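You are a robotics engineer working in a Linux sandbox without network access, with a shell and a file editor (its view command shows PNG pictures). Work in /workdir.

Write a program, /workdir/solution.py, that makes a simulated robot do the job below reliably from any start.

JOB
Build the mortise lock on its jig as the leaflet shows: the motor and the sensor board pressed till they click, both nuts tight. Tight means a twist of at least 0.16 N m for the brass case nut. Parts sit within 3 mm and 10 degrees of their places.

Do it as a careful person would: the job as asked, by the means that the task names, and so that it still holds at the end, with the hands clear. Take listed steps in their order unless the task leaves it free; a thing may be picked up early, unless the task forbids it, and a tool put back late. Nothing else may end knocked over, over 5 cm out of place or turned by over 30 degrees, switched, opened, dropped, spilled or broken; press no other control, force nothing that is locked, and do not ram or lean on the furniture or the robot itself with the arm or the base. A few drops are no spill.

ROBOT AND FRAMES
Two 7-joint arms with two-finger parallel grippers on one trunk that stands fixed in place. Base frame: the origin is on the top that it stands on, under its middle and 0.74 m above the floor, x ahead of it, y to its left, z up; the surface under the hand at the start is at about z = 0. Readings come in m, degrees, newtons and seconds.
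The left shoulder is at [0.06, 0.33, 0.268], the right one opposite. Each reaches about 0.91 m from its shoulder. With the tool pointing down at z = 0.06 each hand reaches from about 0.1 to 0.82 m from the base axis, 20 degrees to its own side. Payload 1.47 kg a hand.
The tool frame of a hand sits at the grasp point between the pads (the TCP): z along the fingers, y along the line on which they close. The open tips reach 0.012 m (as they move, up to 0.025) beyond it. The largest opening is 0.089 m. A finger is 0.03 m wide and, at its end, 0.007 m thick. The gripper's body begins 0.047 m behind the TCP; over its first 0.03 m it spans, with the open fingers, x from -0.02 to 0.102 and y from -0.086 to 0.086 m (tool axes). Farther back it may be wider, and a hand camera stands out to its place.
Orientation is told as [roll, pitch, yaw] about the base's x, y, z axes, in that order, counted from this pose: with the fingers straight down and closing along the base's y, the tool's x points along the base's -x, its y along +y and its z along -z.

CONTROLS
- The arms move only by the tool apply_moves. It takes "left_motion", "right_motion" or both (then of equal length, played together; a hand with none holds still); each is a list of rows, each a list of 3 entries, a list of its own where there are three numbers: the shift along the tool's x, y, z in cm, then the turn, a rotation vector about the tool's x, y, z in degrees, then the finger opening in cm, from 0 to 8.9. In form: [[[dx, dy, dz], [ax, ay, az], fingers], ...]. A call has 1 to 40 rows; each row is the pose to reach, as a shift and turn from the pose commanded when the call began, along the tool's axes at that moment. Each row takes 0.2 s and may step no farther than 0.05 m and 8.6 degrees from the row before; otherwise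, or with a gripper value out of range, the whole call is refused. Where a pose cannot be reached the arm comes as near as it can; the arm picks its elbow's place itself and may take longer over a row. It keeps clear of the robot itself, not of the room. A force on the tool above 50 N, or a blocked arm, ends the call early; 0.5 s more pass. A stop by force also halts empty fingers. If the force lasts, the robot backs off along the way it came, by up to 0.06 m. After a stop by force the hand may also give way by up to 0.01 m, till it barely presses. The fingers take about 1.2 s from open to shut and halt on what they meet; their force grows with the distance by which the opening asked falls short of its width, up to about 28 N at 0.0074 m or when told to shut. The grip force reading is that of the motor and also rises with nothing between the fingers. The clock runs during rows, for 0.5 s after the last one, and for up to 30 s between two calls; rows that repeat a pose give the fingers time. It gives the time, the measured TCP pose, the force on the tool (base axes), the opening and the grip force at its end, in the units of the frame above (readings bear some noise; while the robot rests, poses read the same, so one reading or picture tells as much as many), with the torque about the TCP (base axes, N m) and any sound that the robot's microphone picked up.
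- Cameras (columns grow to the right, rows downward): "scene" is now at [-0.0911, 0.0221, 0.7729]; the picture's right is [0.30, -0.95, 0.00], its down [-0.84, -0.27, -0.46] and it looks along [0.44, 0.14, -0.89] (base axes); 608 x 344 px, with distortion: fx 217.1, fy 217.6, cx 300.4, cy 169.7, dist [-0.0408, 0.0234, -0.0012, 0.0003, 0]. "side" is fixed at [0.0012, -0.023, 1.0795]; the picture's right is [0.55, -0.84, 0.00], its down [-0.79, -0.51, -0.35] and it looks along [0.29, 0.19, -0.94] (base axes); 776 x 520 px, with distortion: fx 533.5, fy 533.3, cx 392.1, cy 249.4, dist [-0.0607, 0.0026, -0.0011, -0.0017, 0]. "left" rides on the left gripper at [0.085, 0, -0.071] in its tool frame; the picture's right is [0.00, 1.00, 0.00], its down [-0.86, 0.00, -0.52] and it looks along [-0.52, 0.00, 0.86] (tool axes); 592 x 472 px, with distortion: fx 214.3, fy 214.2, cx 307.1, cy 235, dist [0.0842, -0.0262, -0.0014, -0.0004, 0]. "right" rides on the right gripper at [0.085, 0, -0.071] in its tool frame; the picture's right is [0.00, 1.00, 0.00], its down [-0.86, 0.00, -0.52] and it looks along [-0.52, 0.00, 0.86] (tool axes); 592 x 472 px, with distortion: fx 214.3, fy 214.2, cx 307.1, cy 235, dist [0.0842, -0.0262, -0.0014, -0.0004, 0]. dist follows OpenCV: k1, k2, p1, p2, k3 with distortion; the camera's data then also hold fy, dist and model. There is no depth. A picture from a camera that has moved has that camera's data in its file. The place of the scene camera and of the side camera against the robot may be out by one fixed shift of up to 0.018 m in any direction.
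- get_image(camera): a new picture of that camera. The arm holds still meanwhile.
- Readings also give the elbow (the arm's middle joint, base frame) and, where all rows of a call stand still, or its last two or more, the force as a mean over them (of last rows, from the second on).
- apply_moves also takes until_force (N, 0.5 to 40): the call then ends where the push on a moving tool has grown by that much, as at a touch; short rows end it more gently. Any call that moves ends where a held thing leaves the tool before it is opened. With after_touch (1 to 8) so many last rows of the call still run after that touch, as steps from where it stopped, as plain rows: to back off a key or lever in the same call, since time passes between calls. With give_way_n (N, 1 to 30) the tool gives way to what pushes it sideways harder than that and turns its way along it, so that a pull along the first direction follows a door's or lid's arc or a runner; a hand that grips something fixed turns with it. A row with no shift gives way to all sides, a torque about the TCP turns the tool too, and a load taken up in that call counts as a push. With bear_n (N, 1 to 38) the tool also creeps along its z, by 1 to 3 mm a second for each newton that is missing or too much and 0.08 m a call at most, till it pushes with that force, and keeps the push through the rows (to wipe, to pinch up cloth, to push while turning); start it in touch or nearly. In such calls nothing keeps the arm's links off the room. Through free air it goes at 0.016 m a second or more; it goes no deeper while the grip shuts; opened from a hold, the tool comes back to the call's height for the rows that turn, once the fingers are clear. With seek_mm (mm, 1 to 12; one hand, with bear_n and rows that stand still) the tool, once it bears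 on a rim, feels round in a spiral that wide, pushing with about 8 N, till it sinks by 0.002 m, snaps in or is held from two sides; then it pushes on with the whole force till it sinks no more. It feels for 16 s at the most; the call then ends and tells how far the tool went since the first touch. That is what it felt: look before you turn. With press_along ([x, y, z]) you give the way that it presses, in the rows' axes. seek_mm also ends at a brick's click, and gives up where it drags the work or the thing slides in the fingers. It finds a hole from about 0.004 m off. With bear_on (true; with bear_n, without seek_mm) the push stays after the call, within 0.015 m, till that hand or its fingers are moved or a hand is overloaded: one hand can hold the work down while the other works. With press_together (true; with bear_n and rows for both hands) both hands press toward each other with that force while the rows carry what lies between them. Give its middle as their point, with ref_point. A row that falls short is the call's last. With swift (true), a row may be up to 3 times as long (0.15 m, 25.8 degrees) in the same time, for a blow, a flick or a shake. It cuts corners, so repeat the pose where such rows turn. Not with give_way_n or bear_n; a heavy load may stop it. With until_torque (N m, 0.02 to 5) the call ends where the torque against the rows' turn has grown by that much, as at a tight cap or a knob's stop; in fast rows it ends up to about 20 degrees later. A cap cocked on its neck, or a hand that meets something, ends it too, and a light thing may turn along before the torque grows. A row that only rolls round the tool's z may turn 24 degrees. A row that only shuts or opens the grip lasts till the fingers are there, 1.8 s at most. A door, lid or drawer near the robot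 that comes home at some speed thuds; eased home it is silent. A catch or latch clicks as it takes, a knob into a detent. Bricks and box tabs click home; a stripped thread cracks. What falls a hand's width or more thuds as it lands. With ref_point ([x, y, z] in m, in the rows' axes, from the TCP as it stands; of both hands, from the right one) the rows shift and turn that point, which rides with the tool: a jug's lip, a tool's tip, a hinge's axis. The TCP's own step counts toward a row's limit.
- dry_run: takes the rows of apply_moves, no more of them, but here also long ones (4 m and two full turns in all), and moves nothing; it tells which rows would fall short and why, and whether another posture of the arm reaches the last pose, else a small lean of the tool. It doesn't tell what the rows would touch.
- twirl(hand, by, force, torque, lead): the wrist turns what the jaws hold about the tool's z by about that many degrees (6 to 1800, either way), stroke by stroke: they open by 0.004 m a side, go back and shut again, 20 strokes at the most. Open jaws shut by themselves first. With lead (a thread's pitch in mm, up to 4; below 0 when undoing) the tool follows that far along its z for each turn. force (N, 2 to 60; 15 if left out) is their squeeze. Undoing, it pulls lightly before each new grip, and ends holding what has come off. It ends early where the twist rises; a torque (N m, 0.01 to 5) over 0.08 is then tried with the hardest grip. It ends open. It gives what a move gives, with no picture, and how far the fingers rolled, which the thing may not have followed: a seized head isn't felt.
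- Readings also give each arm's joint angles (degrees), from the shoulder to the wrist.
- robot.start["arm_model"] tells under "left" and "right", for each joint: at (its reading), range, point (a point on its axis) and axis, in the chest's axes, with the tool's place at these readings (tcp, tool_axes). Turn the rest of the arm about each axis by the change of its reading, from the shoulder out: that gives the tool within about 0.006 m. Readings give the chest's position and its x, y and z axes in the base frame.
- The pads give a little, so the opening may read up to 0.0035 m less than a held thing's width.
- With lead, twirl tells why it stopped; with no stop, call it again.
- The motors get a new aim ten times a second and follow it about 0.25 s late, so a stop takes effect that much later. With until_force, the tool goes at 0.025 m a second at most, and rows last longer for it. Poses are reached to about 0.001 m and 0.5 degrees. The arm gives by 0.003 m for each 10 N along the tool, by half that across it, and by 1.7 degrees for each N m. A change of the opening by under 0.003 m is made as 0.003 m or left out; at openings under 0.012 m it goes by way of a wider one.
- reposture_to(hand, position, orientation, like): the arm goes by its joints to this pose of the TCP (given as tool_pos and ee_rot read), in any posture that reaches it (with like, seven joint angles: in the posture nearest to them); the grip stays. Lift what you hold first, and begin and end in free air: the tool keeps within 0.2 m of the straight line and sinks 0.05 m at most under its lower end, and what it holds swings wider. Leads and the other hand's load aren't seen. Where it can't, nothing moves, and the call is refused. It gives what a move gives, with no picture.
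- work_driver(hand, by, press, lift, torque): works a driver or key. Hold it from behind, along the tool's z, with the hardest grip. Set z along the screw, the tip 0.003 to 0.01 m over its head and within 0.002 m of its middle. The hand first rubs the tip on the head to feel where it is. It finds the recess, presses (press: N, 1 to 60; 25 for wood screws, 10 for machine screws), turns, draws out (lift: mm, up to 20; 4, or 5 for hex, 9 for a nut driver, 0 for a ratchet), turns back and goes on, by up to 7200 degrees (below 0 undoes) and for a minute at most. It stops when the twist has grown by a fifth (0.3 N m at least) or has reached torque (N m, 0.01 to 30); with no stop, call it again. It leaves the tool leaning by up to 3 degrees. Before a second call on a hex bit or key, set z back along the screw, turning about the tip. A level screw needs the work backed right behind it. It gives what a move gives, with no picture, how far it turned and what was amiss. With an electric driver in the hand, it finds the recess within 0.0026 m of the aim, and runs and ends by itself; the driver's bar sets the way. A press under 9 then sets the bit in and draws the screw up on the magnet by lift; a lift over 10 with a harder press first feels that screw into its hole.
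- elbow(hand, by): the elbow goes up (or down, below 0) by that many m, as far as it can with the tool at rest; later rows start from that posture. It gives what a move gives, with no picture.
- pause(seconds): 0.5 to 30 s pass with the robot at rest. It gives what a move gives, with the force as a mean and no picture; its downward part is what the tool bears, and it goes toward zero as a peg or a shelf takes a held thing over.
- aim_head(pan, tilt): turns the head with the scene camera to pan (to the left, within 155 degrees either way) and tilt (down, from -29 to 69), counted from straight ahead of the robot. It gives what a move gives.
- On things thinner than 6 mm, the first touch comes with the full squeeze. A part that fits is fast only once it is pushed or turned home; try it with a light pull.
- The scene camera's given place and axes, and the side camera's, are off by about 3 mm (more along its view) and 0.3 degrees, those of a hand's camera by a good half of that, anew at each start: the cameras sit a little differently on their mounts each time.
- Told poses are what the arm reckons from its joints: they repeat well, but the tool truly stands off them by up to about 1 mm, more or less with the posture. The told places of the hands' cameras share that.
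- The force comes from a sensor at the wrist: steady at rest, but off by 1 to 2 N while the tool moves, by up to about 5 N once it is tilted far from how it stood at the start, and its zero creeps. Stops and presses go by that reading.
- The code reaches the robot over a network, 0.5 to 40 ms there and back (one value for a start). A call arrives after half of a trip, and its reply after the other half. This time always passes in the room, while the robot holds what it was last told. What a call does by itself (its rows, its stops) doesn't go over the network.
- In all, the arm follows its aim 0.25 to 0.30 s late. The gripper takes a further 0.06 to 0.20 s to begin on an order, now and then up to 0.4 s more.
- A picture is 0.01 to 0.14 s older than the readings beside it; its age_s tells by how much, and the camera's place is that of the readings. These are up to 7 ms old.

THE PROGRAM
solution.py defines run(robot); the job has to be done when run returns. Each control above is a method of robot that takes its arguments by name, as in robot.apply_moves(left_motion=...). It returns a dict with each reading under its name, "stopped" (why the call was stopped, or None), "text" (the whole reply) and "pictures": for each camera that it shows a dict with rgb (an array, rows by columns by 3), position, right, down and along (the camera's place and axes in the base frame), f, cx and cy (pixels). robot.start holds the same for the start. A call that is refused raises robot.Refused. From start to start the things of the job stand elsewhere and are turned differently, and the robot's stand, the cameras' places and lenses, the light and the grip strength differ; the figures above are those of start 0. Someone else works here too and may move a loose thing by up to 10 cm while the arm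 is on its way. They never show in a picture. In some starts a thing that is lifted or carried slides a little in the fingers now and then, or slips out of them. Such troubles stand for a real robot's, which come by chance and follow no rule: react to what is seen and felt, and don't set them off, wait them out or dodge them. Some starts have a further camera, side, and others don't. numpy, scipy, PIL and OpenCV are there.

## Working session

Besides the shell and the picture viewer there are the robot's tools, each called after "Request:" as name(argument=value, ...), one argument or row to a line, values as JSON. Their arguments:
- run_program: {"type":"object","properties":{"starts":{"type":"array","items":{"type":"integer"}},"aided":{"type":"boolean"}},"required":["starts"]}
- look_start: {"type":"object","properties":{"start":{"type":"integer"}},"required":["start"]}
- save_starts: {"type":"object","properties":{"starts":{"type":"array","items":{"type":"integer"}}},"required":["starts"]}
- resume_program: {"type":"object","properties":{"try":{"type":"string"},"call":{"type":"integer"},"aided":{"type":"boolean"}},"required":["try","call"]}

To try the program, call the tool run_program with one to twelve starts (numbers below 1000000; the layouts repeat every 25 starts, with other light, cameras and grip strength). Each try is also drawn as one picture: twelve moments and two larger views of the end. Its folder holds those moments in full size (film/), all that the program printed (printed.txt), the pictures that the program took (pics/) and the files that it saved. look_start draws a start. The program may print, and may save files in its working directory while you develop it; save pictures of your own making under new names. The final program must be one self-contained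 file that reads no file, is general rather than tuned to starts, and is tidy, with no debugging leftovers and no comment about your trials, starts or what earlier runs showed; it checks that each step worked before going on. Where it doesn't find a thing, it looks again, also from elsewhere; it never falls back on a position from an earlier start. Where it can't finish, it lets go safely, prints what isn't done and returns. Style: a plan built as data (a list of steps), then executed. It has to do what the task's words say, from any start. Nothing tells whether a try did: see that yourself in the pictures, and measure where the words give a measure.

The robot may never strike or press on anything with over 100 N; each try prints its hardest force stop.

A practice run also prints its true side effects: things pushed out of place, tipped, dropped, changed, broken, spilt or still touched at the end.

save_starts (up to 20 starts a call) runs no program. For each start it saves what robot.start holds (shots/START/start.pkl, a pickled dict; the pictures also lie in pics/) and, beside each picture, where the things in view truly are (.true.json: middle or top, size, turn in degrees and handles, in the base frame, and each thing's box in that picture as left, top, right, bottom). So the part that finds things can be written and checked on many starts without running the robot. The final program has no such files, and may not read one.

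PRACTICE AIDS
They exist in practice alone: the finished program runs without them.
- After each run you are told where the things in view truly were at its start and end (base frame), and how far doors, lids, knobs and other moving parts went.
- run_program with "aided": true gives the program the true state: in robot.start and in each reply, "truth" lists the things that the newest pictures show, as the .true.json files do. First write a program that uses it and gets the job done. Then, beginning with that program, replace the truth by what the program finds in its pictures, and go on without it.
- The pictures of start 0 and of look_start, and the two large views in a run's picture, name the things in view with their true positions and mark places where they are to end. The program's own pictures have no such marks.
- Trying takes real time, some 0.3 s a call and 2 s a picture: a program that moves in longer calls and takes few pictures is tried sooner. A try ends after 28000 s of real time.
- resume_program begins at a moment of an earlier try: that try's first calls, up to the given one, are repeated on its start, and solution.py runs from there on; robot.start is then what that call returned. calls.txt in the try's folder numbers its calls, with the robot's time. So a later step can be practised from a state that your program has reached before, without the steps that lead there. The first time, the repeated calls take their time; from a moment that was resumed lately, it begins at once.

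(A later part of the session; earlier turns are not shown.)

```bash
cd /workdir && cat src/a_geom.py src/b_edges.py
```

```text
import functools
import itertools
from dataclasses import dataclass, field

import cv2
import numpy as np
from scipy import ndimage
from scipy.spatial import ConvexHull
from scipy.spatial.distance import cdist
from scipy.spatial.transform import Rotation


# ---------------------------------------------------------------- poses (mm, degrees)

def pose(x=0.0, y=0.0, z=0.0, yaw=0.0):
    return twist([x, y, z, 0.0, 0.0, yaw])


def twist(v):
    """The pose with shift v[:3] and rotation vector v[3:]."""
    T = np.eye(4)
    T[:3, :3] = cv2.Rodrigues(np.radians(np.array(v[3:6], float)))[0]
    T[:3, 3] = v[:3]
    return T


def about(point, v):
    """A twist whose rotation turns about a point."""
    return pose(*point) @ twist(v) @ pose(*-point)


def untwist(T):
    return np.r_[T[:3, 3], Rotation.from_matrix(T[:3, :3]).as_rotvec(degrees=True)]


def inv(T):
    I = np.eye(4)
    I[:3, :3] = T[:3, :3].T
    I[:3, 3] = -T[:3, :3].T @ T[:3, 3]
    return I


def apply(T, points):
    return np.asarray(points, float) @ T[:3, :3].T + T[:3, 3]


def wrap(angle, period=360.0):
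    return (angle + period / 2) % period - period / 2


def yaw_of(T):
    return np.degrees(np.arctan2(T[1, 0], T[0, 0]))


def tilt_of(T):
    return np.degrees(np.arccos(np.clip(T[2, 2], -1, 1)))


def upright(T):
    return pose(*T[:3, 3], yaw_of(T))


norm = np.linalg.norm


# ---------------------------------------------------------------- shapes

def rect(x0, x1, y0, y1):
    return np.array([[x0, y0], [x1, y0], [x1, y1], [x0, y1]], float)


def rounded(x0, x1, y0, y1, r):
    corners = rect(x0 + r, x1 - r, y0 + r, y1 - r)
    arcs = np.radians(180 + 90 * np.arange(4)[:, None] + np.array([0, 22.5, 45, 67.5, 90]))
    return (corners[:, None] + r * np.stack([np.cos(arcs), np.sin(arcs)], -1)).reshape(-1, 2)


def disc(x, y, r, n=24):
    a = np.arange(n) * 2 * np.pi / n
    return np.array([x, y]) + r * (1 + np.pi ** 2 / (3 * n * n)) * np.c_[np.cos(a), np.sin(a)]


def level(outline, z):
    return np.c_[outline, np.full(len(outline), z)]


def prism(outline, z0, z1):
    return np.r_[level(outline, z0), level(outline, z1)]


def box(x0, x1, y0, y1, z0, z1):
    return prism(rect(x0, x1, y0, y1), z0, z1)


@dataclass
class Piece:
    """A convex solid, or a flat marking or hole (points in order, anticlockwise from above)."""
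    points: np.ndarray
    colour: str = ''
    edges: str = 'all'          # which edges show: all, outline, top or none
    shade: int = 0              # -1 darker than what surrounds it, +1 lighter, 0 either
    flat: bool = False


class Shape:
    """A rigid thing made of pieces, with the edges that a camera can see on it."""

    def __init__(self, pieces):
        self.pieces = pieces
        self.points = np.concatenate([p.points for p in pieces])
        self.low, self.high = self.points.min(0), self.points.max(0)
        self.middle = (self.low + self.high) / 2
        self.solids = [p for p in pieces if not p.flat]
        self.planes, rows, first = [], [], 0
        for piece in pieces:
            for i, j, n1, n2 in self._rim(piece) if piece.flat else self._hull(piece):
                top = min(piece.points[[i, j], 2]) > piece.points[:, 2].max() - 1e-6
                if piece.edges == 'none' or (piece.edges == 'top' and not top):
                    continue
                crease = piece.flat or (piece.edges != 'outline' and n1 @ n2 < 0.88)
                rows.append((first + i, first + j, n1, n2, crease, piece.shade, piece.points.mean(0)))
            first += len(piece.points)
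        self.i, self.j, self.n1, self.n2, self.crease, self.shade, self.inside = map(np.array, zip(*rows))

    @staticmethod
    def _rim(piece):
        n = len(piece.points)
        up = np.cross(piece.points, np.roll(piece.points, -1, 0)).sum(0)
        return [(i, (i + 1) % n, up / norm(up), up / norm(up)) for i in range(n)]

    def _hull(self, piece):
        hull = ConvexHull(piece.points)
        self.planes.append(np.unique(hull.equations.round(5), axis=0))
        normals, edges = hull.equations[:, :3], []
        for f, (corners, beside) in enumerate(zip(hull.simplices, hull.neighbors)):
            for k, g in enumerate(beside):
                if g > f and normals[f] @ normals[g] < 0.9999:
                    edges.append((*np.delete(corners, k), normals[f], normals[g]))
        return edges

    def centre(self):
        volumes = [ConvexHull(p.points).volume for p in self.solids]
        return np.average([p.points.mean(0) for p in self.solids], 0, volumes)

    def facets(self):
        """Points all over the solids' faces, with their normals and colours."""
        step, rows = 1 + (self.high - self.low).max() / 100, []
        for index, piece in enumerate(self.solids):
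            hull = ConvexHull(piece.points)
            for (a, b, c), plane in zip(piece.points[hull.simplices], hull.equations):
                count = int(max(norm(b - a), norm(c - b), norm(a - c)) / step) + 1
                i, j = np.tril_indices(count + 1)
                points = a + (np.outer(i, b - a) + np.outer(j, c - b)) / count
                rows.append(np.c_[points, np.tile([*plane[:3], index], (len(points), 1))])
        rows = np.concatenate(rows)
        rows = rows[np.unique(np.round(rows[:, :3] / step), axis=0, return_index=True)[1]]
        return rows[:, :3], rows[:, 3:6], np.array([p.colour for p in self.solids])[rows[:, 6].astype(int)]

    def rests(self):
        """The poses in which it lies steadily on the table, with its centre over the origin; upright first."""
        points = np.concatenate([p.points for p in self.solids])
        planes = np.unique(ConvexHull(points).equations.round(5), axis=0)
        rests = [pose(*-self.centre[:2])]
        for plane in planes[planes[:, 2] > -0.999]:
            rest = np.eye(4)
            rest[:3, :3] = Rotation.align_vectors([[0, 0, -1]], [plane[:3]])[0].as_matrix()
            rest[:3, 3] = *-apply(rest, self.centre)[:2], -plane[3]
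            lying = apply(rest, points)
            if ConvexHull(lying[lying[:, 2] < 0.05, :2]).equations[:, 2].max() < -0.5:
                rests.append(rest)
        return np.array(rests)

    def behind(self, placement, things):
        """This shape with other things as cover, which hide its edges and show none."""
        return Shape(self.pieces + [Piece(apply(inv(placement) @ T, piece.points), edges='none')
                                    for shape, T in things for piece in shape.solids])

    def hides(self, eye, points):
        """Which points lie behind one of the solids, seen from the eye."""
        rays = points - eye
        reach = 1 - 0.15 / norm(rays, axis=1)
        hidden = np.zeros(len(points), bool)
        for planes in self.planes:
            rate = rays @ planes[:, :3].T
            rate[np.abs(rate) < 1e-9] = 1e-9
            at = -(planes[:, :3] @ eye + planes[:, 3] + 0.08) / rate
            enter = np.where(rate < 0, at, 0).max(1)
            hidden |= enter < np.minimum(np.where(rate > 0, at, 1).min(1), reach)
        return hidden

    def clearance(self, points, up):
        """About how far points lie outside the solids; upright ones are taken to reach down to the table."""
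        gaps = np.full(len(points), np.inf)
        near = np.maximum(self.low - points, points - self.high).max(1) < 50
        if near.any():
            walls = [planes[planes[:, :3] @ up > (-0.1 if up[2] > 0.99 else -2)] for planes in self.planes]
            gaps[near] = np.min([(w[:, :3] @ points[near].T + w[:, 3:]).max(0) for w in walls], 0)
        return gaps


# ---------------------------------------------------------------- pictures and edge fitting

class View:
    """A picture with its lens, the camera's pose and a mask of the pixels worth using."""

    def __init__(self, picture):
        self.rgb = np.asarray(picture['rgb'])[:, :, :3].astype(np.float32)
        self.height, self.width = self.rgb.shape[:2]
        self.focal = np.array([picture['f'], picture.get('fy', picture['f'])], float)
        self.centre = np.array([picture['cx'], picture['cy']], float)
        self.dist = np.array(picture.get('dist', np.zeros(5)), float)
        u, _, vt = np.linalg.svd(np.array([picture[k] for k in ('right', 'down', 'along')], float).T)
        self.told = np.eye(4)
        self.told[:3, :3] = u @ vt
        self.told[:3, 3] = 1000 * np.asarray(picture['position'], float)
        self.pose = self.told
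        self.free = np.ones((self.height, self.width), np.uint8)
        self.colours = {}

    def project(self, points):
        """Pixels of points in the camera's frame; the lens is taken as linear far outside the picture."""
        xy = points[..., :2] / np.maximum(points[..., 2:], 5.0)
        x, y = xy[..., 0], xy[..., 1]
        k1, k2, p1, p2, k3 = self.dist
        r2 = np.minimum(x * x + y * y, 3.0)
        radial = 1 + r2 * (k1 + r2 * (k2 + r2 * k3))
        a, b = np.clip(x, -2, 2), np.clip(y, -2, 2)
        bent = np.stack([x * radial + 2 * p1 * a * b + p2 * (r2 + 2 * a * a),
                         y * radial + p1 * (r2 + 2 * b * b) + 2 * p2 * a * b], -1)
        return bent * self.focal + self.centre

    def pixels(self, points):
        return self.project(apply(inv(self.pose), points))

    def look_up(self, image, uv, border=cv2.BORDER_CONSTANT):
        uv = uv.astype(np.float32)
        how = cv2.INTER_NEAREST if image.dtype == np.uint8 else cv2.INTER_LINEAR
        return cv2.remap(image, uv[..., 0], uv[..., 1], how, borderMode=border)


class Sites:
    """Short stretches of a shape's visible edges, each with the colour steps found across it."""
    STEP = 0.5

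    def __init__(self, view, shape, to_camera, reach, free=None, spacing=5.0):
        self.view, self.shape = view, shape
        eye = inv(to_camera)[:3, 3]
        a, b = shape.points[shape.i], shape.points[shape.j]
        front1, front2 = (((eye - a) * n).sum(1) > 0 for n in (shape.n1, shape.n2))
        seen = np.flatnonzero((front1 != front2) | (shape.crease & front1))
        span = norm(view.project(apply(to_camera, a[seen])) - view.project(apply(to_camera, b[seen])), axis=1)
        count = np.clip(np.round(span / spacing), 1, 150).astype(int)
        edge = np.repeat(seen, count)
        share = np.repeat(1.0 / count, count)
        t = (np.arange(len(edge)) - np.repeat(np.cumsum(count) - count, count) + 0.5) * share
        run = b[edge] - a[edge]
        points = a[edge] + run * t[:, None]
        uv = view.project(apply(to_camera, points))
        along = view.project(apply(to_camera, points + run * share[:, None] / 2)) - uv
        length = 2 * norm(along, axis=1)
        normal = np.c_[along[:, 1], -along[:, 0]] * 2 / np.maximum(length, 1e-6)[:, None]
        inward = view.project(apply(to_camera, points + 0.05 * (shape.inside[edge] - points))) - uv
        normal *= np.where((inward * normal).sum(1) > 0, -1, 1)[:, None]
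        keep = (length > 0.3) & (length < 4 * spacing) & (apply(to_camera, points)[:, 2] > 20)
        if len(edge):
            across = uv[:, None] + normal[:, None] * np.array([-2.0, 0.0, 2.0])[:, None]
            keep &= view.look_up(view.free if free is None else free, across).all(1)
            keep[keep] = ~shape.hides(eye, points[keep])
        self.edge, self.t, self.points = edge[keep], t[keep], points[keep]
        self.uv, self.normal, self.length = uv[keep], normal[keep], length[keep]
        self.offset = self.strength = np.zeros((0, 3))
        if keep.any():
            self._measure(along[keep], reach)

    def _measure(self, along, reach):
        steps = np.arange(-reach - 1.5, reach + 1.6, self.STEP)
        line = self.uv[:, None] + self.normal[:, None] * steps[:, None]
        profile = np.mean([self.view.look_up(self.view.rgb, line + along[:, None] * k, cv2.BORDER_REPLICATE)
                           for k in (-0.72, -0.24, 0.24, 0.72)], 0)
        slope = ndimage.gaussian_filter1d(profile, 1.0, axis=1, order=1, mode='nearest') / self.STEP
        size = norm(slope, axis=2)
        left, middle, right = size[:, :-2], size[:, 1:-1], size[:, 2:]
        shade = self.shape.shade[self.edge][:, None]
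        peak = (middle > left) & (middle >= right) & (slope[:, 1:-1].sum(2) * shade <= 0)
        offset = steps[1:-1] + self.STEP * 0.5 * (right - left) / np.maximum(2 * middle - left - right, 1e-6)
        height = np.where(peak & (np.abs(offset) <= reach), middle, 0)
        best = np.argsort(-height, axis=1)[:, :3]
        height = np.take_along_axis(height, best, 1)
        self.offset = np.where(height > 0, np.take_along_axis(offset, best, 1), 0)
        faint = np.clip(3 + 0.09 * profile.mean((1, 2)), 5, 12)[:, None]
        self.strength = height ** 2 / (height ** 2 + faint ** 2) * np.sqrt(height / (height[:, :1] + 1e-6))

    def shift(self, to_camera):
        """How far each site moves across its edge when the shape stands at this pose."""
        return ((self.view.project(apply(to_camera, self.points)) - self.uv) * self.normal).sum(1)


@dataclass
class Fit:
    x: np.ndarray
    match: float                # share of the visible edge length that lies on a colour step
    length: float               # visible edge length, pixels
    spread: np.ndarray          # standard errors of x
    pose: np.ndarray = None
    worth: float = 0.0          # the match, weighed by how well the colours agree


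def fit_edges(shape, views, to_cameras, prior, reach=4.0, masks=None, start=None):
    """Finds the x, of about the prior's size, for which to_cameras(x) lays the edges onto the pictures."""
    prior = np.asarray(prior, float)
    x = np.zeros(len(prior)) if start is None else np.array(start, float)
    masks = masks or [None] * len(views)
    for width in ([reach] if reach > 3 else []) + [3.0, 2.0]:
        base, at = x.copy(), to_cameras(x)
        sites = [Sites(v, shape, T, width, m) for v, T, m in zip(views, at, masks)]
        length = np.concatenate([s.length for s in sites])
        if length.sum() < 10:
            return Fit(x, 0.0, 0.0, prior)
        offset = np.concatenate([s.offset for s in sites])
        strength = np.concatenate([s.strength for s in sites])
        J = np.stack([np.concatenate([s.shift(T) for s, T in zip(sites, to_cameras(x + d))]) / 0.02
                      for d in 0.02 * np.eye(len(x))], 1)
        for sigma in np.geomspace(width / 2, 0.55, 8):
            miss = offset - (J @ (x - base))[:, None]
            like = strength * np.exp(-0.5 * (miss / sigma) ** 2)
            share = like / (like.sum(1, keepdims=True) + 0.25)
            weight = length / 5.0 / sigma ** 2
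            H = (J.T * weight * share.sum(1)) @ J + np.diag(prior ** -2)
            x = x + np.linalg.solve(H, J.T @ (weight * (share * miss).sum(1)) - x / prior ** 2)
    miss = offset - (J @ (x - base))[:, None]
    match = (strength * np.exp(-0.5 * (miss / 0.7) ** 2)).max(1) @ length / length.sum()
    return Fit(x, match, length.sum(), np.sqrt(np.diag(np.linalg.inv(H))))


def fit_pose(shape, views, guess, prior, reach=4.0, masks=None):
    """Refines a pose in the base frame; the prior gives six sizes along and about the guess's axes."""
    cameras = [inv(v.pose) @ guess for v in views]
    fit = fit_edges(shape, views, lambda x: [C @ twist(x) for C in cameras],
                    np.maximum(prior, 1e-3), reach, masks)
    fit.pose = guess @ twist(fit.x)
    return fit
```

```bash
cd /workdir && cat src/c_models.py
```

```text
# ---------------------------------------------------------------- the things on the table

def block(x0, x1, y0, y1, z0, z1, colour='', **how):
    return Piece(box(x0, x1, y0, y1, z0, z1), colour, **how)


def drum(r, z0, z1, colour):
    return Piece(prism(disc(0, 0, r), z0, z1), colour)


def roller(r, y0, y1, z, colour):
    return Piece(np.array([[a, y, b] for y in (y0, y1) for a, b in disc(0, z, r, 16)]), colour, 'outline')


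def pin(x, y, r, z0, z1):
    return Piece(np.r_[prism(disc(x, y, r, 12), z0, z1 - 1.2), level(disc(x, y, r - 1, 12), z1)], 'steel', 'outline')


def patch(outline, z, colour='', shade=0):
    return Piece(level(outline, z), colour, shade=shade, flat=True)


def hole(x, y, r, z, shade=-1):
    return patch(disc(x, y, r, 16), z, shade=shade)


def through(*mouths):
    """Holes with their other mouths, in the underside."""
    return [*mouths] + [patch(mouth.points[::-1, :2], 0, shade=mouth.shade) for mouth in mouths]


def rail(x0, x1, y0, y1, height=4.9):
    """A low wall with a ridge along its longer side."""
    dx, dy = (1, 0) if x1 - x0 < y1 - y0 else (0, 1)
    ridge = level(rect(x0 + dx, x1 - dx, y0 + dy, y1 - dy), height)
    return Piece(np.r_[box(x0, x1, y0, y1, 0, height - 1.2), ridge], 'black', 'outline', -1)


def tumbler(colour, tab):
    return [block(-10.8, 10.8, -23.8, 23.8, 0, 3.8, colour), block(-15.1, -10.8, tab - 4.2, tab + 4.2, 0, 3.8, colour),
            *through(hole(0, -16, 3.7, 3.8, 0), hole(0, 12, 4.7, 3.8, 0))]


def gear(r, colour):
    return [drum(r, 0, 10.1, colour), drum(6.9, 10.1, 16, colour), *through(hole(0, 0, 2.9, 16))]


# The jig's frame: origin on the middle of the case's floor, y toward the faceplate.
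FLOOR = 15.0
FACEPLATE, FACEPLATE_TOP = 48.8, 23.0
POSTS, POST_TOP = ((-36, 35), (29, -38)), 31.0
SOCKET = (120.5, -17.3)         # where the bar stands on the tray
RING, TUMBLER_PIN, SMALL_PIN, LARGE_PIN = (-36, -1), (4, -21), (62, 14), (46, -11)

JIG = (
    [Piece(prism(rounded(-134.6, 134.6, -68.5, 70.7, 6), -FLOOR, -3.4), 'orange'),
     block(-99.8, 99.8, -48.7, FACEPLATE, -3.4, 0, 'grey', edges='top'),
     block(-119.4, 119.4, FACEPLATE, 51.5, -3.4, FACEPLATE_TOP, 'steel', edges='top'),
     patch(rect(-40.2, 40.2, -66.3, -54.1), -3.2, 'white', 1),
     Piece(np.r_[prism(disc(*RING, 15.5), 0, 3.5), level(disc(*RING, 14.5), 4.7)], 'black', 'outline', -1),
     rail(-79.5, -60.5, -44.5, -41.6, 8.5), rail(34, 58, 29.5, 32.5), rail(70, 88, -42.4, -39.5),
     pin(-54, 6.8, 2.5, 0, 14.4), pin(*TUMBLER_PIN, 3, 0, 19.2)]
    + [pin(x, y, 2.5, 0, 18.3) for x, y in (SMALL_PIN, LARGE_PIN)]
    + [pin(x, y, 2.9, 0, POST_TOP) for x, y in POSTS]
    + [rail(x - 1.46, x + 1.46, y0, y1) for x, y0, y1 in (
        (-84, 30, FACEPLATE), (-56, 30, FACEPLATE), (-78, -41.6, 4.9), (-62, -41.6, 4.9),
        (-15, 28, FACEPLATE), (23, 28, FACEPLATE), (29.1, 33.1, FACEPLATE), (62.9, 33.1, FACEPLATE),
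        (67.1, -34.9, -9.1), (90.9, -34.9, -9.1))]
    + [block(x - 8, x + 8, y0, y1, -3.4, 14.4, 'white') for x in (-111.9, 111.9) for y0, y1 in ((36.9, 48.7), (53, 61.8))]
    + [Piece(np.array([[a, 48.7, 0.3], [b, 48.7, 0.3], [b, 48.7, 15.5], [a, 48.7, 15.5]]), shade=-1, flat=True)
       for a, b in ((-82.5, -57.5), (-13.5, 21.5))])

SHAPES = {name: Shape(pieces) for name, pieces in {
    'jig': JIG,
    'spring': [roller(5.4, -12.7, 12.7, 5.5, 'red')],
    'latch bolt': [Piece(np.r_[box(-12, 12, 10.9, 31.1, 0, 2), level(rect(-12, 12, 10.9, 19), 14)], 'brass'),
                   block(-5.9, 5.9, -31.1, 10.9, 0, 9.2, 'brass'), block(-5.9, 5.9, -31.1, -23.9, 9.2, 16.6, 'brass')],
    'dead bolt': [block(-16.9, 16.9, 22, 44, 0, 13.6, 'steel'), block(-12.9, 12.9, -44, 22, 0, 3.9, 'steel'),
                  pin(0, 2.9, 2.9, 3.9, 17.5),
                  *through(patch(np.r_[disc(0, -25, 3.4, 16)[:9], disc(0, -35.6, 3.4, 16)[np.r_[8:16, 0]]], 3.9))],
    'follower': [drum(12.2, 0, 18.8, 'bronze'), block(-39, -11.8, -3.9, 3.9, 12, 16.9, 'bronze'),
                 *through(patch(rect(-4.25, 4.25, -4.25, 4.25), 18.8, shade=-1))],
    'brass tumbler': tumbler('brass', 18.7),
    'blue tumbler': tumbler('blue', 6.6),
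    'copper tumbler': tumbler('orange', -5.6),
    'sensor board': [block(-15.2, 15.2, -7.2, 7.2, 0, 2.9, 'green', edges='top'),
                     block(-7.3, 12.9, -4.8, 4.8, 2.9, 14.3, 'black'), block(-12.3, -7.3, -2.8, 2.8, 6.5, 14, 'red')],
    'motor': [Piece(np.r_[prism(rounded(-10, 10, -31.5, -9, 3), 0, 14.4), level(rounded(-8.6, 8.6, -30.1, -10.4, 2), 15.8)], 'steel'),
              block(-10, 10, -9, 7.3, 0, 15.8, 'white'), roller(2.9, 7.3, 31.5, 9.5, 'brass')],
    'black gear': gear(11.9, 'black'),
    'white gear': gear(17, 'white'),
    'sleeve': [drum(6.45, 0, 20, 'yellow'), *through(hole(0, 0, 3.5, 20))],
    'cover': [block(-100, 100, -49, 48.3, 0, 18.5, 'grey'),
              Piece(np.r_[prism(rounded(-8.7, 16.8, -20.7, 18.8, 5), 18.5, 26.8),
                          level(rounded(-7.2, 15.3, -19.2, 17.3, 3.5), 28.3)], 'grey'),
              patch(rect(43, 89.2, 1.9, 24.2), 18.5, 'white', 1), hole(*RING, 7.5, 18.5, 0)]
             + [hole(x, y, 3.8, 18.5, 0) for x, y in POSTS],
    'nut': [drum(11.8, 0, 18, 'brass'), *through(hole(0, 0, 3.3, 18))],
    'bar': [block(-4, 4, -4, 4, 0, 64, 'black')],
    'tray': [Piece(prism(rounded(-135.5, 135.5, -37.7, 37.7, 5), 0, 8), 'white', 'outline')],
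    'socket': [block(-9.7, 9.7, -9.7, 9.7, 0, 24, 'white')],
    'leaflet': [Piece(np.array([[x, y, z] for x in (-210.5, 210.5)
                                for y, z in ((-98, 0), (-100.3, 4), (46, 258), (98, 0))], float), 'print')],
    'large carton': [block(-130, 130, -78, 78, 0, 106, 'card')],
    'small carton': [block(-80, 80, -60, 60, 0, 85, 'card')],
    'column': [drum(63.6, 0, 8, ''), drum(47.7, 8, 200, '')],
    'pole': [drum(52, 0, 700, '')],
}.items()}
```

```bash
cd /workdir && cat src/d_find.py
```

```text
# ---------------------------------------------------------------- finding things by colour and outline

# Ranges of log(red / green), log(blue / green) and log brightness, all measured against the mat.
COLOURS = {
    'mat': (-0.2, 0.2, -0.08, 0.08, -1.2, 0.4),
    'black': (0.35, 0.7, 0.1, 0.4, -3.0, -0.65),
    'grey': (0.48, 0.62, 0.24, 0.38, -0.5, 0.4),
    'steel': (0.45, 0.65, 0.15, 0.36, -0.5, 1.2),
    'white': (0.53, 0.66, 0.17, 0.32, 0.42, 1.2),
    'print': (0.45, 1.1, -0.2, 0.36, -1.5, 1.2),
    'brass': (0.6, 0.92, -1.2, -0.1, -0.8, 1.2),
    'yellow': (0.58, 0.82, -1.0, -0.3, -0.3, 1.2),
    'bronze': (0.8, 1.05, -0.35, -0.08, -1.1, 0.3),
    'orange': (0.95, 1.4, -0.65, -0.12, -0.4, 0.8),
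    'card': (0.75, 1.25, -0.8, -0.15, -0.8, 0.9),
    'red': (1.15, 2.6, -0.12, 0.25, -0.9, 0.6),
    'blue': (-0.2, 0.25, 0.65, 1.2, -0.8, 0.6),
    'green': (-1.5, -0.4, -0.55, -0.15, -1.3, 0.1),
}


def colour_image(view, colour):
    """How well each pixel fits a colour, from 0 to 1."""
    if not view.colours:
        rgb = view.rgb + 4
        green = (rgb[..., 0] < 0.74 * rgb[..., 1]) & (rgb[..., 2] < 0.92 * rgb[..., 1]) & (view.free > 0)
        mat = np.median(rgb[green], 0) if green.any() else np.array([65.0, 114.0, 86.0])
        logs = np.log(rgb / mat)
        view.colours['measures'] = np.array([logs[..., 0] - logs[..., 1], logs[..., 2] - logs[..., 1],
                                             np.log((rgb / mat * [0.48, 1, 0.67]).max(2))], np.float16)
    if colour not in view.colours:
        measures, ranges = view.colours['measures'].astype(np.float32), np.reshape(COLOURS[colour], (3, 2))
        miss = sum(((m - np.clip(m, *r)) / soft) ** 2 for m, r, soft in zip(measures, ranges, (0.12, 0.1, 0.25)))
        view.colours[colour] = (255 * np.exp(-miss)).astype(np.uint8)
    return view.colours[colour] / np.float32(255)


def cover_up(view, mask, pieces, placement, grow=0):
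    """Clears the pixels of a mask that some pieces cover."""
    for piece in pieces:
        points = apply(inv(view.pose) @ placement, piece.points)
        if (points[:, 2] < 10).any():
            a, b = points[points[:, 2] >= 10, None], points[None, points[:, 2] < 10]
            points = np.r_[a[:, 0], (a + (b - a) * (a[..., 2:] - 10) / (a[..., 2:] - b[..., 2:])).reshape(-1, 3)]
        if len(points):
            outline = cv2.convexHull(np.round(view.project(points)).astype(np.int32))
            cv2.fillConvexPoly(mask, outline, 0)
            if grow:
                cv2.polylines(mask, [outline], True, 0, 2 * grow)


class Chart:
    """What some pictures show on a level plane, cell by cell."""
    CELL = 2.0

    def __init__(self, views, z):
        eyes = np.array([v.pose[:3, 3] for v in views])
        reach = np.maximum(1.5 * eyes[:, 2:], 200)
        self.z, self.corner = z, (eyes[:, :2] - reach).min(0)
        self.size = np.ceil(((eyes[:, :2] + reach).max(0) - self.corner) / self.CELL).astype(int) + 1
        self.weight, self.sheets, self.layers = np.zeros(self.size, np.float32), [], {}
        for view, eye, r in zip(views, eyes, reach):
            window = tuple(slice(a, b) for a, b in zip(self.cells(eye[:2] - r), self.cells(eye[:2] + r)))
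            xy = self.corner + self.CELL * np.moveaxis(np.mgrid[window], 0, -1)
            points = np.dstack([xy, np.full(xy.shape[:2], z)])
            uv = view.pixels(points).astype(np.float32)
            distance = norm(points - eye, axis=2)
            weight = view.look_up(view.free, uv) * ((eye[2] - z) / distance) ** 4 * (250 / distance) ** 2
            self.weight[window] += weight
            self.sheets.append((view, window, uv, weight.astype(np.float32)))

    def cells(self, xy):
        return np.clip(np.round((xy - self.corner) / self.CELL).astype(int), 0, self.size - 1)

    def table(self):
        """The cells within the outline of the mat."""
        mat = ndimage.binary_opening(self.layer('mat', True) > 0.6, iterations=3)
        inside = np.zeros(self.size, np.uint8)
        if mat.any():
            cv2.fillConvexPoly(inside, cv2.convexHull(np.argwhere(mat)[:, ::-1].astype(np.int32)), 1)
        return inside > 0

    def bare_spots(self):
        """Points on the mat, each with the radius of bare mat around it."""
        mat = ndimage.binary_closing(self.layer('mat', True) > 0.5, iterations=2)
        radius = self.CELL * ndimage.distance_transform_edt(mat)[::10, ::10]
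        return level(self.corner + 10 * self.CELL * np.argwhere(radius > 0), radius[radius > 0])

    def taken(self, things):
        """The cells that known things fill."""
        cells = np.zeros(self.size, np.uint8)
        for thing in things:
            for piece in thing.shape.solids:
                points = apply(thing.pose, piece.points)
                if points[:, 2].max() > self.z - 4:
                    outline = np.round((points[:, :2] - self.corner) / self.CELL).astype(np.int32)
                    cv2.fillConvexPoly(cells, cv2.convexHull(outline[:, ::-1].copy()), 1)
        return cells > 0

    def layer(self, colour, any_view=False):
        """A colour's fit in each cell: the mean of the pictures, or the best of them."""
        if (colour, any_view) not in self.layers:
            layer = np.zeros(self.size, np.float32)
            for view, window, uv, weight in self.sheets:
                seen = view.look_up(colour_image(view, colour), uv)
                if any_view:
                    layer[window] = np.maximum(layer[window], seen * (weight > 0))
                else:
                    layer[window] += seen * weight / (self.weight[window] + 1e-9)
            self.layers[colour, any_view] = layer
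        return self.layers[colour, any_view]


@functools.cache
def stencil(shape):
    """Sample points on a shape's top, by colour, and on a ring around it."""
    size = (shape.high - shape.low)[:2]
    step, band = max(1.0, np.sqrt(size.prod()) / 30), 1.5 + size.max() / 80
    axes = [np.arange(a - 3 * band, b + 3 * band, step) for a, b in zip(shape.low[:2], shape.high[:2])]
    grid = level(np.stack(np.meshgrid(*axes), -1).reshape(-1, 2), 0.0)
    outside, colours = np.full(len(grid), np.inf), np.full(len(grid), '', object)
    for piece in sorted((p for p in shape.pieces if p.colour or p.flat), key=lambda p: p.points[:, 2].max()):
        if np.ptp(piece.points[:, :2], axis=0).min() > 0:
            sides = ConvexHull(piece.points[:, :2]).equations
            gap = (grid[:, :2] @ sides[:, :2].T + sides[:, 2]).max(1)
            outside = np.minimum(outside, gap)
            colours[gap < 0] = np.where(gap[gap < 0] < -0.6 * band, piece.colour, '')
            grid[gap < 0, 2] = piece.points[:, 2].max() - max(np.ptp(piece.points[:, 2]) - 20, 0) / 2
    groups = {c: grid[colours == c] for c in sorted(set(colours) - {'', 'green'})}
    shuffle = np.random.default_rng(0).permutation
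    ring = grid[(outside > band) & (outside < 3 * band)]
    return {c: shuffle(g)[:120 // len(groups)] for c, g in groups.items()}, shuffle(ring)[:160]


def colour_match(views, shape, placement):
    """How well a shape's top shows its colours at this pose, from 0 to 1."""
    shares = []
    for colour, points in stencil(shape)[0].items():
        fit, count = 0.0, 0
        for view in views:
            uv = view.pixels(apply(placement, points))[None]
            seen = view.look_up(view.free, uv) > 0
            fit += view.look_up(colour_image(view, colour), uv)[seen].sum()
            count += seen.sum()
        shares.append((fit + 0.5) / (count + 2))
    return float(np.exp(np.mean(np.log(shares))))


def clearest(views, shape, placement, count):
    """The pictures that show a thing best."""
    points = apply(placement, shape.points)

    def worth(view):
        ray = points.mean(0) - view.pose[:3, 3]
        return view.look_up(view.free, view.pixels(points)[None]).mean() * ray[2] ** 2 / norm(ray) ** 4

    return sorted((v for v in views if worth(v) > 0), key=worth, reverse=True)[:count]


@dataclass(eq=False)
class Thing:
    """Something on the table, and how to search for it."""
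    name: str
    period: float = 360.0       # the turn after which it looks the same; 0 if it is round
    levels: tuple = (10,)       # heights over its foot at which it shows its colours
    foot: float = 0.0           # the height at which it rests
    ground: tuple = ('mat',)    # the colours around it; none for any but its own
    tall: bool = False          # furniture: it hides things, and faces the robot
    roll: float = 360.0         # the turn about its y axis after which it looks the same
    pose: np.ndarray = None
    last: np.ndarray = None     # where it was before it was lost

    def lose(self):
        if self.pose is not None:
            self.pose, self.last = None, apply(self.pose, self.shape.middle)

    @property
    def shape(self):
        return SHAPES[self.name]

    @property
    def large(self):
        return (self.shape.high - self.shape.low).max() > 150

    def twins(self):
        """The turns that leave it looking the same."""
        return np.array([pose(yaw=yaw) @ about(self.shape.middle, [0, 0, 0, 0, roll, 0])
                         for yaw in np.arange(0, 360, self.period or 7.5) for roll in np.arange(0, 360, self.roll)])

    def righted(self, placement):
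        """The most upright of the poses that look the same."""
        poses = placement @ self.twins
        return poses[(poses[:, 2, 2] - 0.1 * np.abs(poses[:, 2, 0])).argmax()]

    def apart(self, one, other):
        """The distance and the angle between two of its poses, where they look most alike."""
        turns = np.einsum('ij,nij->n', one[:3, :3], (other @ self.twins)[:, :3, :3])
        return (norm(apply(one, self.shape.middle) - apply(other, self.shape.middle)),
                np.degrees(np.arccos(np.clip((turns.max() - 1) / 2, -1, 1))))

    @property
    def stands(self):
        return self.pose is not None and tilt_of(self.pose) < 0.01 and abs(self.pose[2, 3] - self.foot) < 3

    def clearance(self, points):
        return self.shape.clearance(apply(inv(self.pose), points), inv(self.pose)[:3, 2])


class Search:
    """Looks for things in one set of pictures."""

    def __init__(self, views):
        self.views, self.charts = views, {}

    def find(self, thing, others, hints=()):
        """The best fit of a thing that keeps clear of the others, or None; hints are poses worth trying."""
        self.charts = {z: self.charts.get(z) or Chart(self.views, z) for z in np.add(thing.levels, thing.foot)}
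        charts, shape, best = list(self.charts.values()), thing.shape, (0.0, None)
        prior, reach = ([10, 10, 0, 0, 0, 4], 12) if thing.large else ([4, 4, 0, 0, 0, 8 if thing.period else 0], 6)
        candidates = self._candidates(charts, thing, charts[0].taken(others))
        top = max((score for score, _ in candidates), default=0.0)
        for score, guess in [(max(top, 0.5), upright(hint)) for hint in hints] + candidates:
            guess[2, 3] = thing.foot
            views = clearest(self.views, shape, guess, 6 if thing.large else 3)
            if not views:
                continue
            fit = fit_pose(shape, views, guess, prior, reach)
            fit = fit_pose(shape, views, fit.pose, prior, reach / 2 + 1)
            middle = apply(fit.pose, [[*shape.middle[:2], shape.high[2] / 2]])
            colour = colour_match(views, shape, fit.pose) if not thing.tall else 1.0
            trace('candidate', thing.name, score, fit.match, colour, untwist(fit.pose))
            if score * colour * fit.match ** 2 > best[0] and min(o.clearance(middle)[0] for o in others) > 0:
                best = (score * colour * fit.match ** 2, fit)
        return best[1] if best[0] > (0.01 if thing.large else 0.035) else None

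    @staticmethod
    def _candidates(charts, thing, taken):
        """The places and turns at which a thing's stencil best fits the charts."""
        (groups, ring), chart = stencil(thing.shape), charts[0]
        unknown = taken | (chart.weight == 0)
        inside = {c: np.min([np.where(k.weight > 0, k.layer(c), chart.layer(c)) * (1 - 0.8 * k.layer('mat', True))
                             for k in charts], 0) for c in groups}
        key = min(groups, key=lambda c: inside[c].sum())
        around = np.max([chart.layer(g, True) for g in thing.ground], 0) if thing.ground else 1 - inside[key]
        anchor = groups[key][norm(groups[key] - groups[key].mean(0), axis=1).argmin(), :2]
        radius = norm(thing.shape.points[:, :2] - anchor, axis=1).max()
        stride, margin = int(1 + radius / 45), int((radius + 40) / chart.CELL)
        free = chart.table & ~taken
        likely = ndimage.maximum_filter((inside[key] > 0.25) & free, int(radius / 2) if thing.large else 1) & free
        seeds = np.argwhere(likely[::stride, ::stride]) * stride
        if not len(seeds):
            return []

        def evidence(fit, doubt, blind):
            fit = np.pad(np.where(unknown, blind, fit), margin, constant_values=blind)
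            return np.log(doubt + (1 - doubt) * fit).astype(np.float32).ravel()

        tests = [(points, evidence(inside[c], 0.08, 0.3) / len(groups)) for c, points in groups.items()]
        tests.append((ring, evidence(around, 0.15, 0.6)))
        pitch = np.array([chart.size[1] + 2 * margin, 1])
        start, xy, period = (seeds + margin) @ pitch, chart.corner + chart.CELL * seeds, max(thing.period, 1)
        yaws = np.arange(-120, -59, 3) if thing.tall else np.arange(0, period, 15 if radius < 20 else 10 if radius < 60 else 5)
        scores, found = np.ones((len(yaws), len(seeds))), []
        for row, yaw in zip(scores, yaws):
            for points, layer in tests:
                steps = np.round((points[:, :2] - anchor) @ pose(yaw=yaw)[:2, :2].T / chart.CELL).astype(int)
                row *= np.exp(layer[start[:, None] + steps @ pitch].mean(1))
        while len(found) < 6 and scores.max() > max([0.1] + [0.55 * score for score, _ in found]):
            i, j = np.unravel_index(scores.argmax(), scores.shape)
            found.append((scores[i, j], pose(*xy[j], 0, yaws[i]) @ pose(*-anchor)))
            alike = np.abs(wrap(yaws - yaws[i], period)) < 40
            scores[np.ix_(alike, norm(xy - xy[j], axis=1) < max(10, radius / 2))] = 0
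        return found


class Traces:
    """What some pictures show of a part that may lie anywhere and any way up."""

    def __init__(self, views, part, others):
        self.views, self.part, self.random = views, part, np.random.default_rng(0)
        points, _, colours = part.shape.facets
        self.samples = self.random.permutation(points[colours != 'green'])[:80]
        self.odds = [self._odds(view, set(colours) - {'green'}, others) for view in views]

    @staticmethod
    def _odds(view, colours, others):
        """Log odds, pixel by pixel, that a picture shows the part and not what is known to be there."""
        clear = {}
        for thing in others:
            for piece in thing.shape.pieces:
                if piece.colour and not thing.tall:
                    cover_up(view, clear.setdefault(piece.colour, view.free.copy()), [piece], thing.pose, 1)
        usual = np.max([colour_image(view, 'mat')] + [colour_image(view, c) * (1 - m) for c, m in clear.items()], 0)
        own = np.max([colour_image(view, colour) for colour in colours], 0)
        return cv2.blur(np.log((0.2 + 0.8 * own) / (0.1 + 0.9 * usual)) * view.free, (3, 3))

    def odds_at(self, points):
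        """The mean odds, over the pictures, of a table of points."""
        total, weights = 0.0, 0.3
        for view, odds in zip(self.views, self.odds):
            uv = view.pixels(points)
            weight = view.look_up(view.free, uv) * (250 / norm(points - view.pose[:3, 3], axis=-1)) ** 4
            total, weights = total + weight * view.look_up(odds, uv), weights + weight
        return total / weights

    def places(self, outline, count):
        """The likeliest places within an outline on the table."""
        x, y = (np.arange(a, b, 4.0) for a, b in zip(outline.min(0), outline.max(0)))
        grid = np.stack(np.meshgrid(x, y, np.arange(4.0, 56, 6), indexing='ij'), -1)
        sides = ConvexHull(outline).equations
        inside = (grid[:, :, 0, :2] @ sides[:, :2].T + sides[:, 2]).max(2) < 0
        odds = self.odds_at(grid.reshape(len(x), -1, 3)).reshape(grid.shape[:3]) * inside[..., None]
        size = np.sort(self.part.shape.high - self.part.shape.low)[1]
        odds, places = ndimage.gaussian_filter(odds, (size / 16, size / 16, 0.5)), []
        while len(places) < count and odds.max() > 0.2:
            places.append(grid[np.unravel_index(odds.argmax(), odds.shape)])
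            odds[norm(grid[:, :, 0, :2] - places[-1][:2], axis=2) < 12 + size] = 0
        return places

    def score(self, poses):
        """How well each of many poses keeps the part on its traces, and above the table."""
        points = self.samples @ poses[:, :3, :3].transpose(0, 2, 1) + poses[:, None, :3, 3]
        return self.odds_at(points).mean(1) + 0.2 * np.minimum(points[..., 2].min(1) + 1, 0)

    def _stir(self, poses, shift, tilt, turn):
        moved, middles = poses.copy(), poses[:, :3, :3] @ self.part.shape.middle
        spins = Rotation.from_rotvec(self.random.normal(0, [tilt, tilt, turn], (len(poses), 3)), degrees=True)
        moved[:, :3, :3] = spins.as_matrix() @ poses[:, :3, :3]
        moved[:, :3, 3] += middles - spins.apply(middles) + self.random.normal(0, shift, (len(poses), 3))
        return moved

    def _guesses(self, place, slant):
        """Unlike poses that cover the traces around a place: at rest, or with a slant."""
        rests = self.part.shape.rests
        poses = rests[self.random.integers(len(rests), size=500) * (self.random.random(500) < 0.7)]
        poses = self._stir(poses, 0, 25 * slant, 0)
        poses = Rotation.from_euler('z', self.random.uniform(0, 7, (500, 1))).as_matrix() @ poses[:, :3, :3]
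        spots = self.samples[self.random.integers(len(self.samples), size=500)]
        poses = np.array([np.r_[np.c_[R, place - R @ spot], [[0, 0, 0, 1]]] for R, spot in zip(poses, spots)])
        scores = self.score(poses)
        for size in np.geomspace(6, 0.6, 45):
            moved = self._stir(poses, size, 2.5 * size * slant, 2.5 * size)
            gains = self.score(moved) - scores
            poses[gains > 0], scores = moved[gains > 0], scores + np.maximum(gains, 0)
            best = np.argsort(-scores)[:int(len(poses) * 0.97)]
            poses, scores = poses[best], scores[best]
        guesses = []
        for T in poses:
            if len(guesses) < 9 and all(np.max(np.divide(self.part.apart(T, G), (6, 25))) > 1 for G in guesses):
                guesses.append(T)
        return guesses

    def tint(self, views, placement):
        """How well the faces that look up show their colours, from 0 to 1."""
        points, normals, colours = self.part.shape.facets
        up, shares = normals @ placement[2, :3] > 0.5, []
        for colour in set(colours[up]) - {'green'}:
            uvs = [view.pixels(apply(placement, points[up & (colours == colour)]))[None] for view in views]
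            shares.append(np.mean([v.look_up(colour_image(v, colour), uv) for v, uv in zip(views, uvs)]) + 0.02)
        return float(np.exp(np.mean(np.log(shares)))) if shares else 0.3

    def locate(self, place):
        """The best fit of the part around a place; its worth is about 0.3 or more for a true one."""
        shape, best = self.part.shape, Fit(None, 0.0, 0.0, None)
        for guess in self._guesses(place, 0) + self._guesses(place, 1):
            views = clearest(self.views, shape, guess, 3)
            if views:
                fit = fit_pose(shape, views, guess, [3, 3, 3, 10, 10, 10], 6)
                fit = fit_pose(shape, views, fit.pose, [2, 2, 2, 6, 6, 6], 4)
                score, tint = self.score(fit.pose[None])[0], self.tint(views, fit.pose)
                fit.worth = fit.match * np.sqrt(tint * np.clip(0.4 + 0.4 * score, 0, None))
                trace('guess', self.part, fit, score, tint)
                best = max(best, fit, key=lambda f: f.worth)
        return best
```

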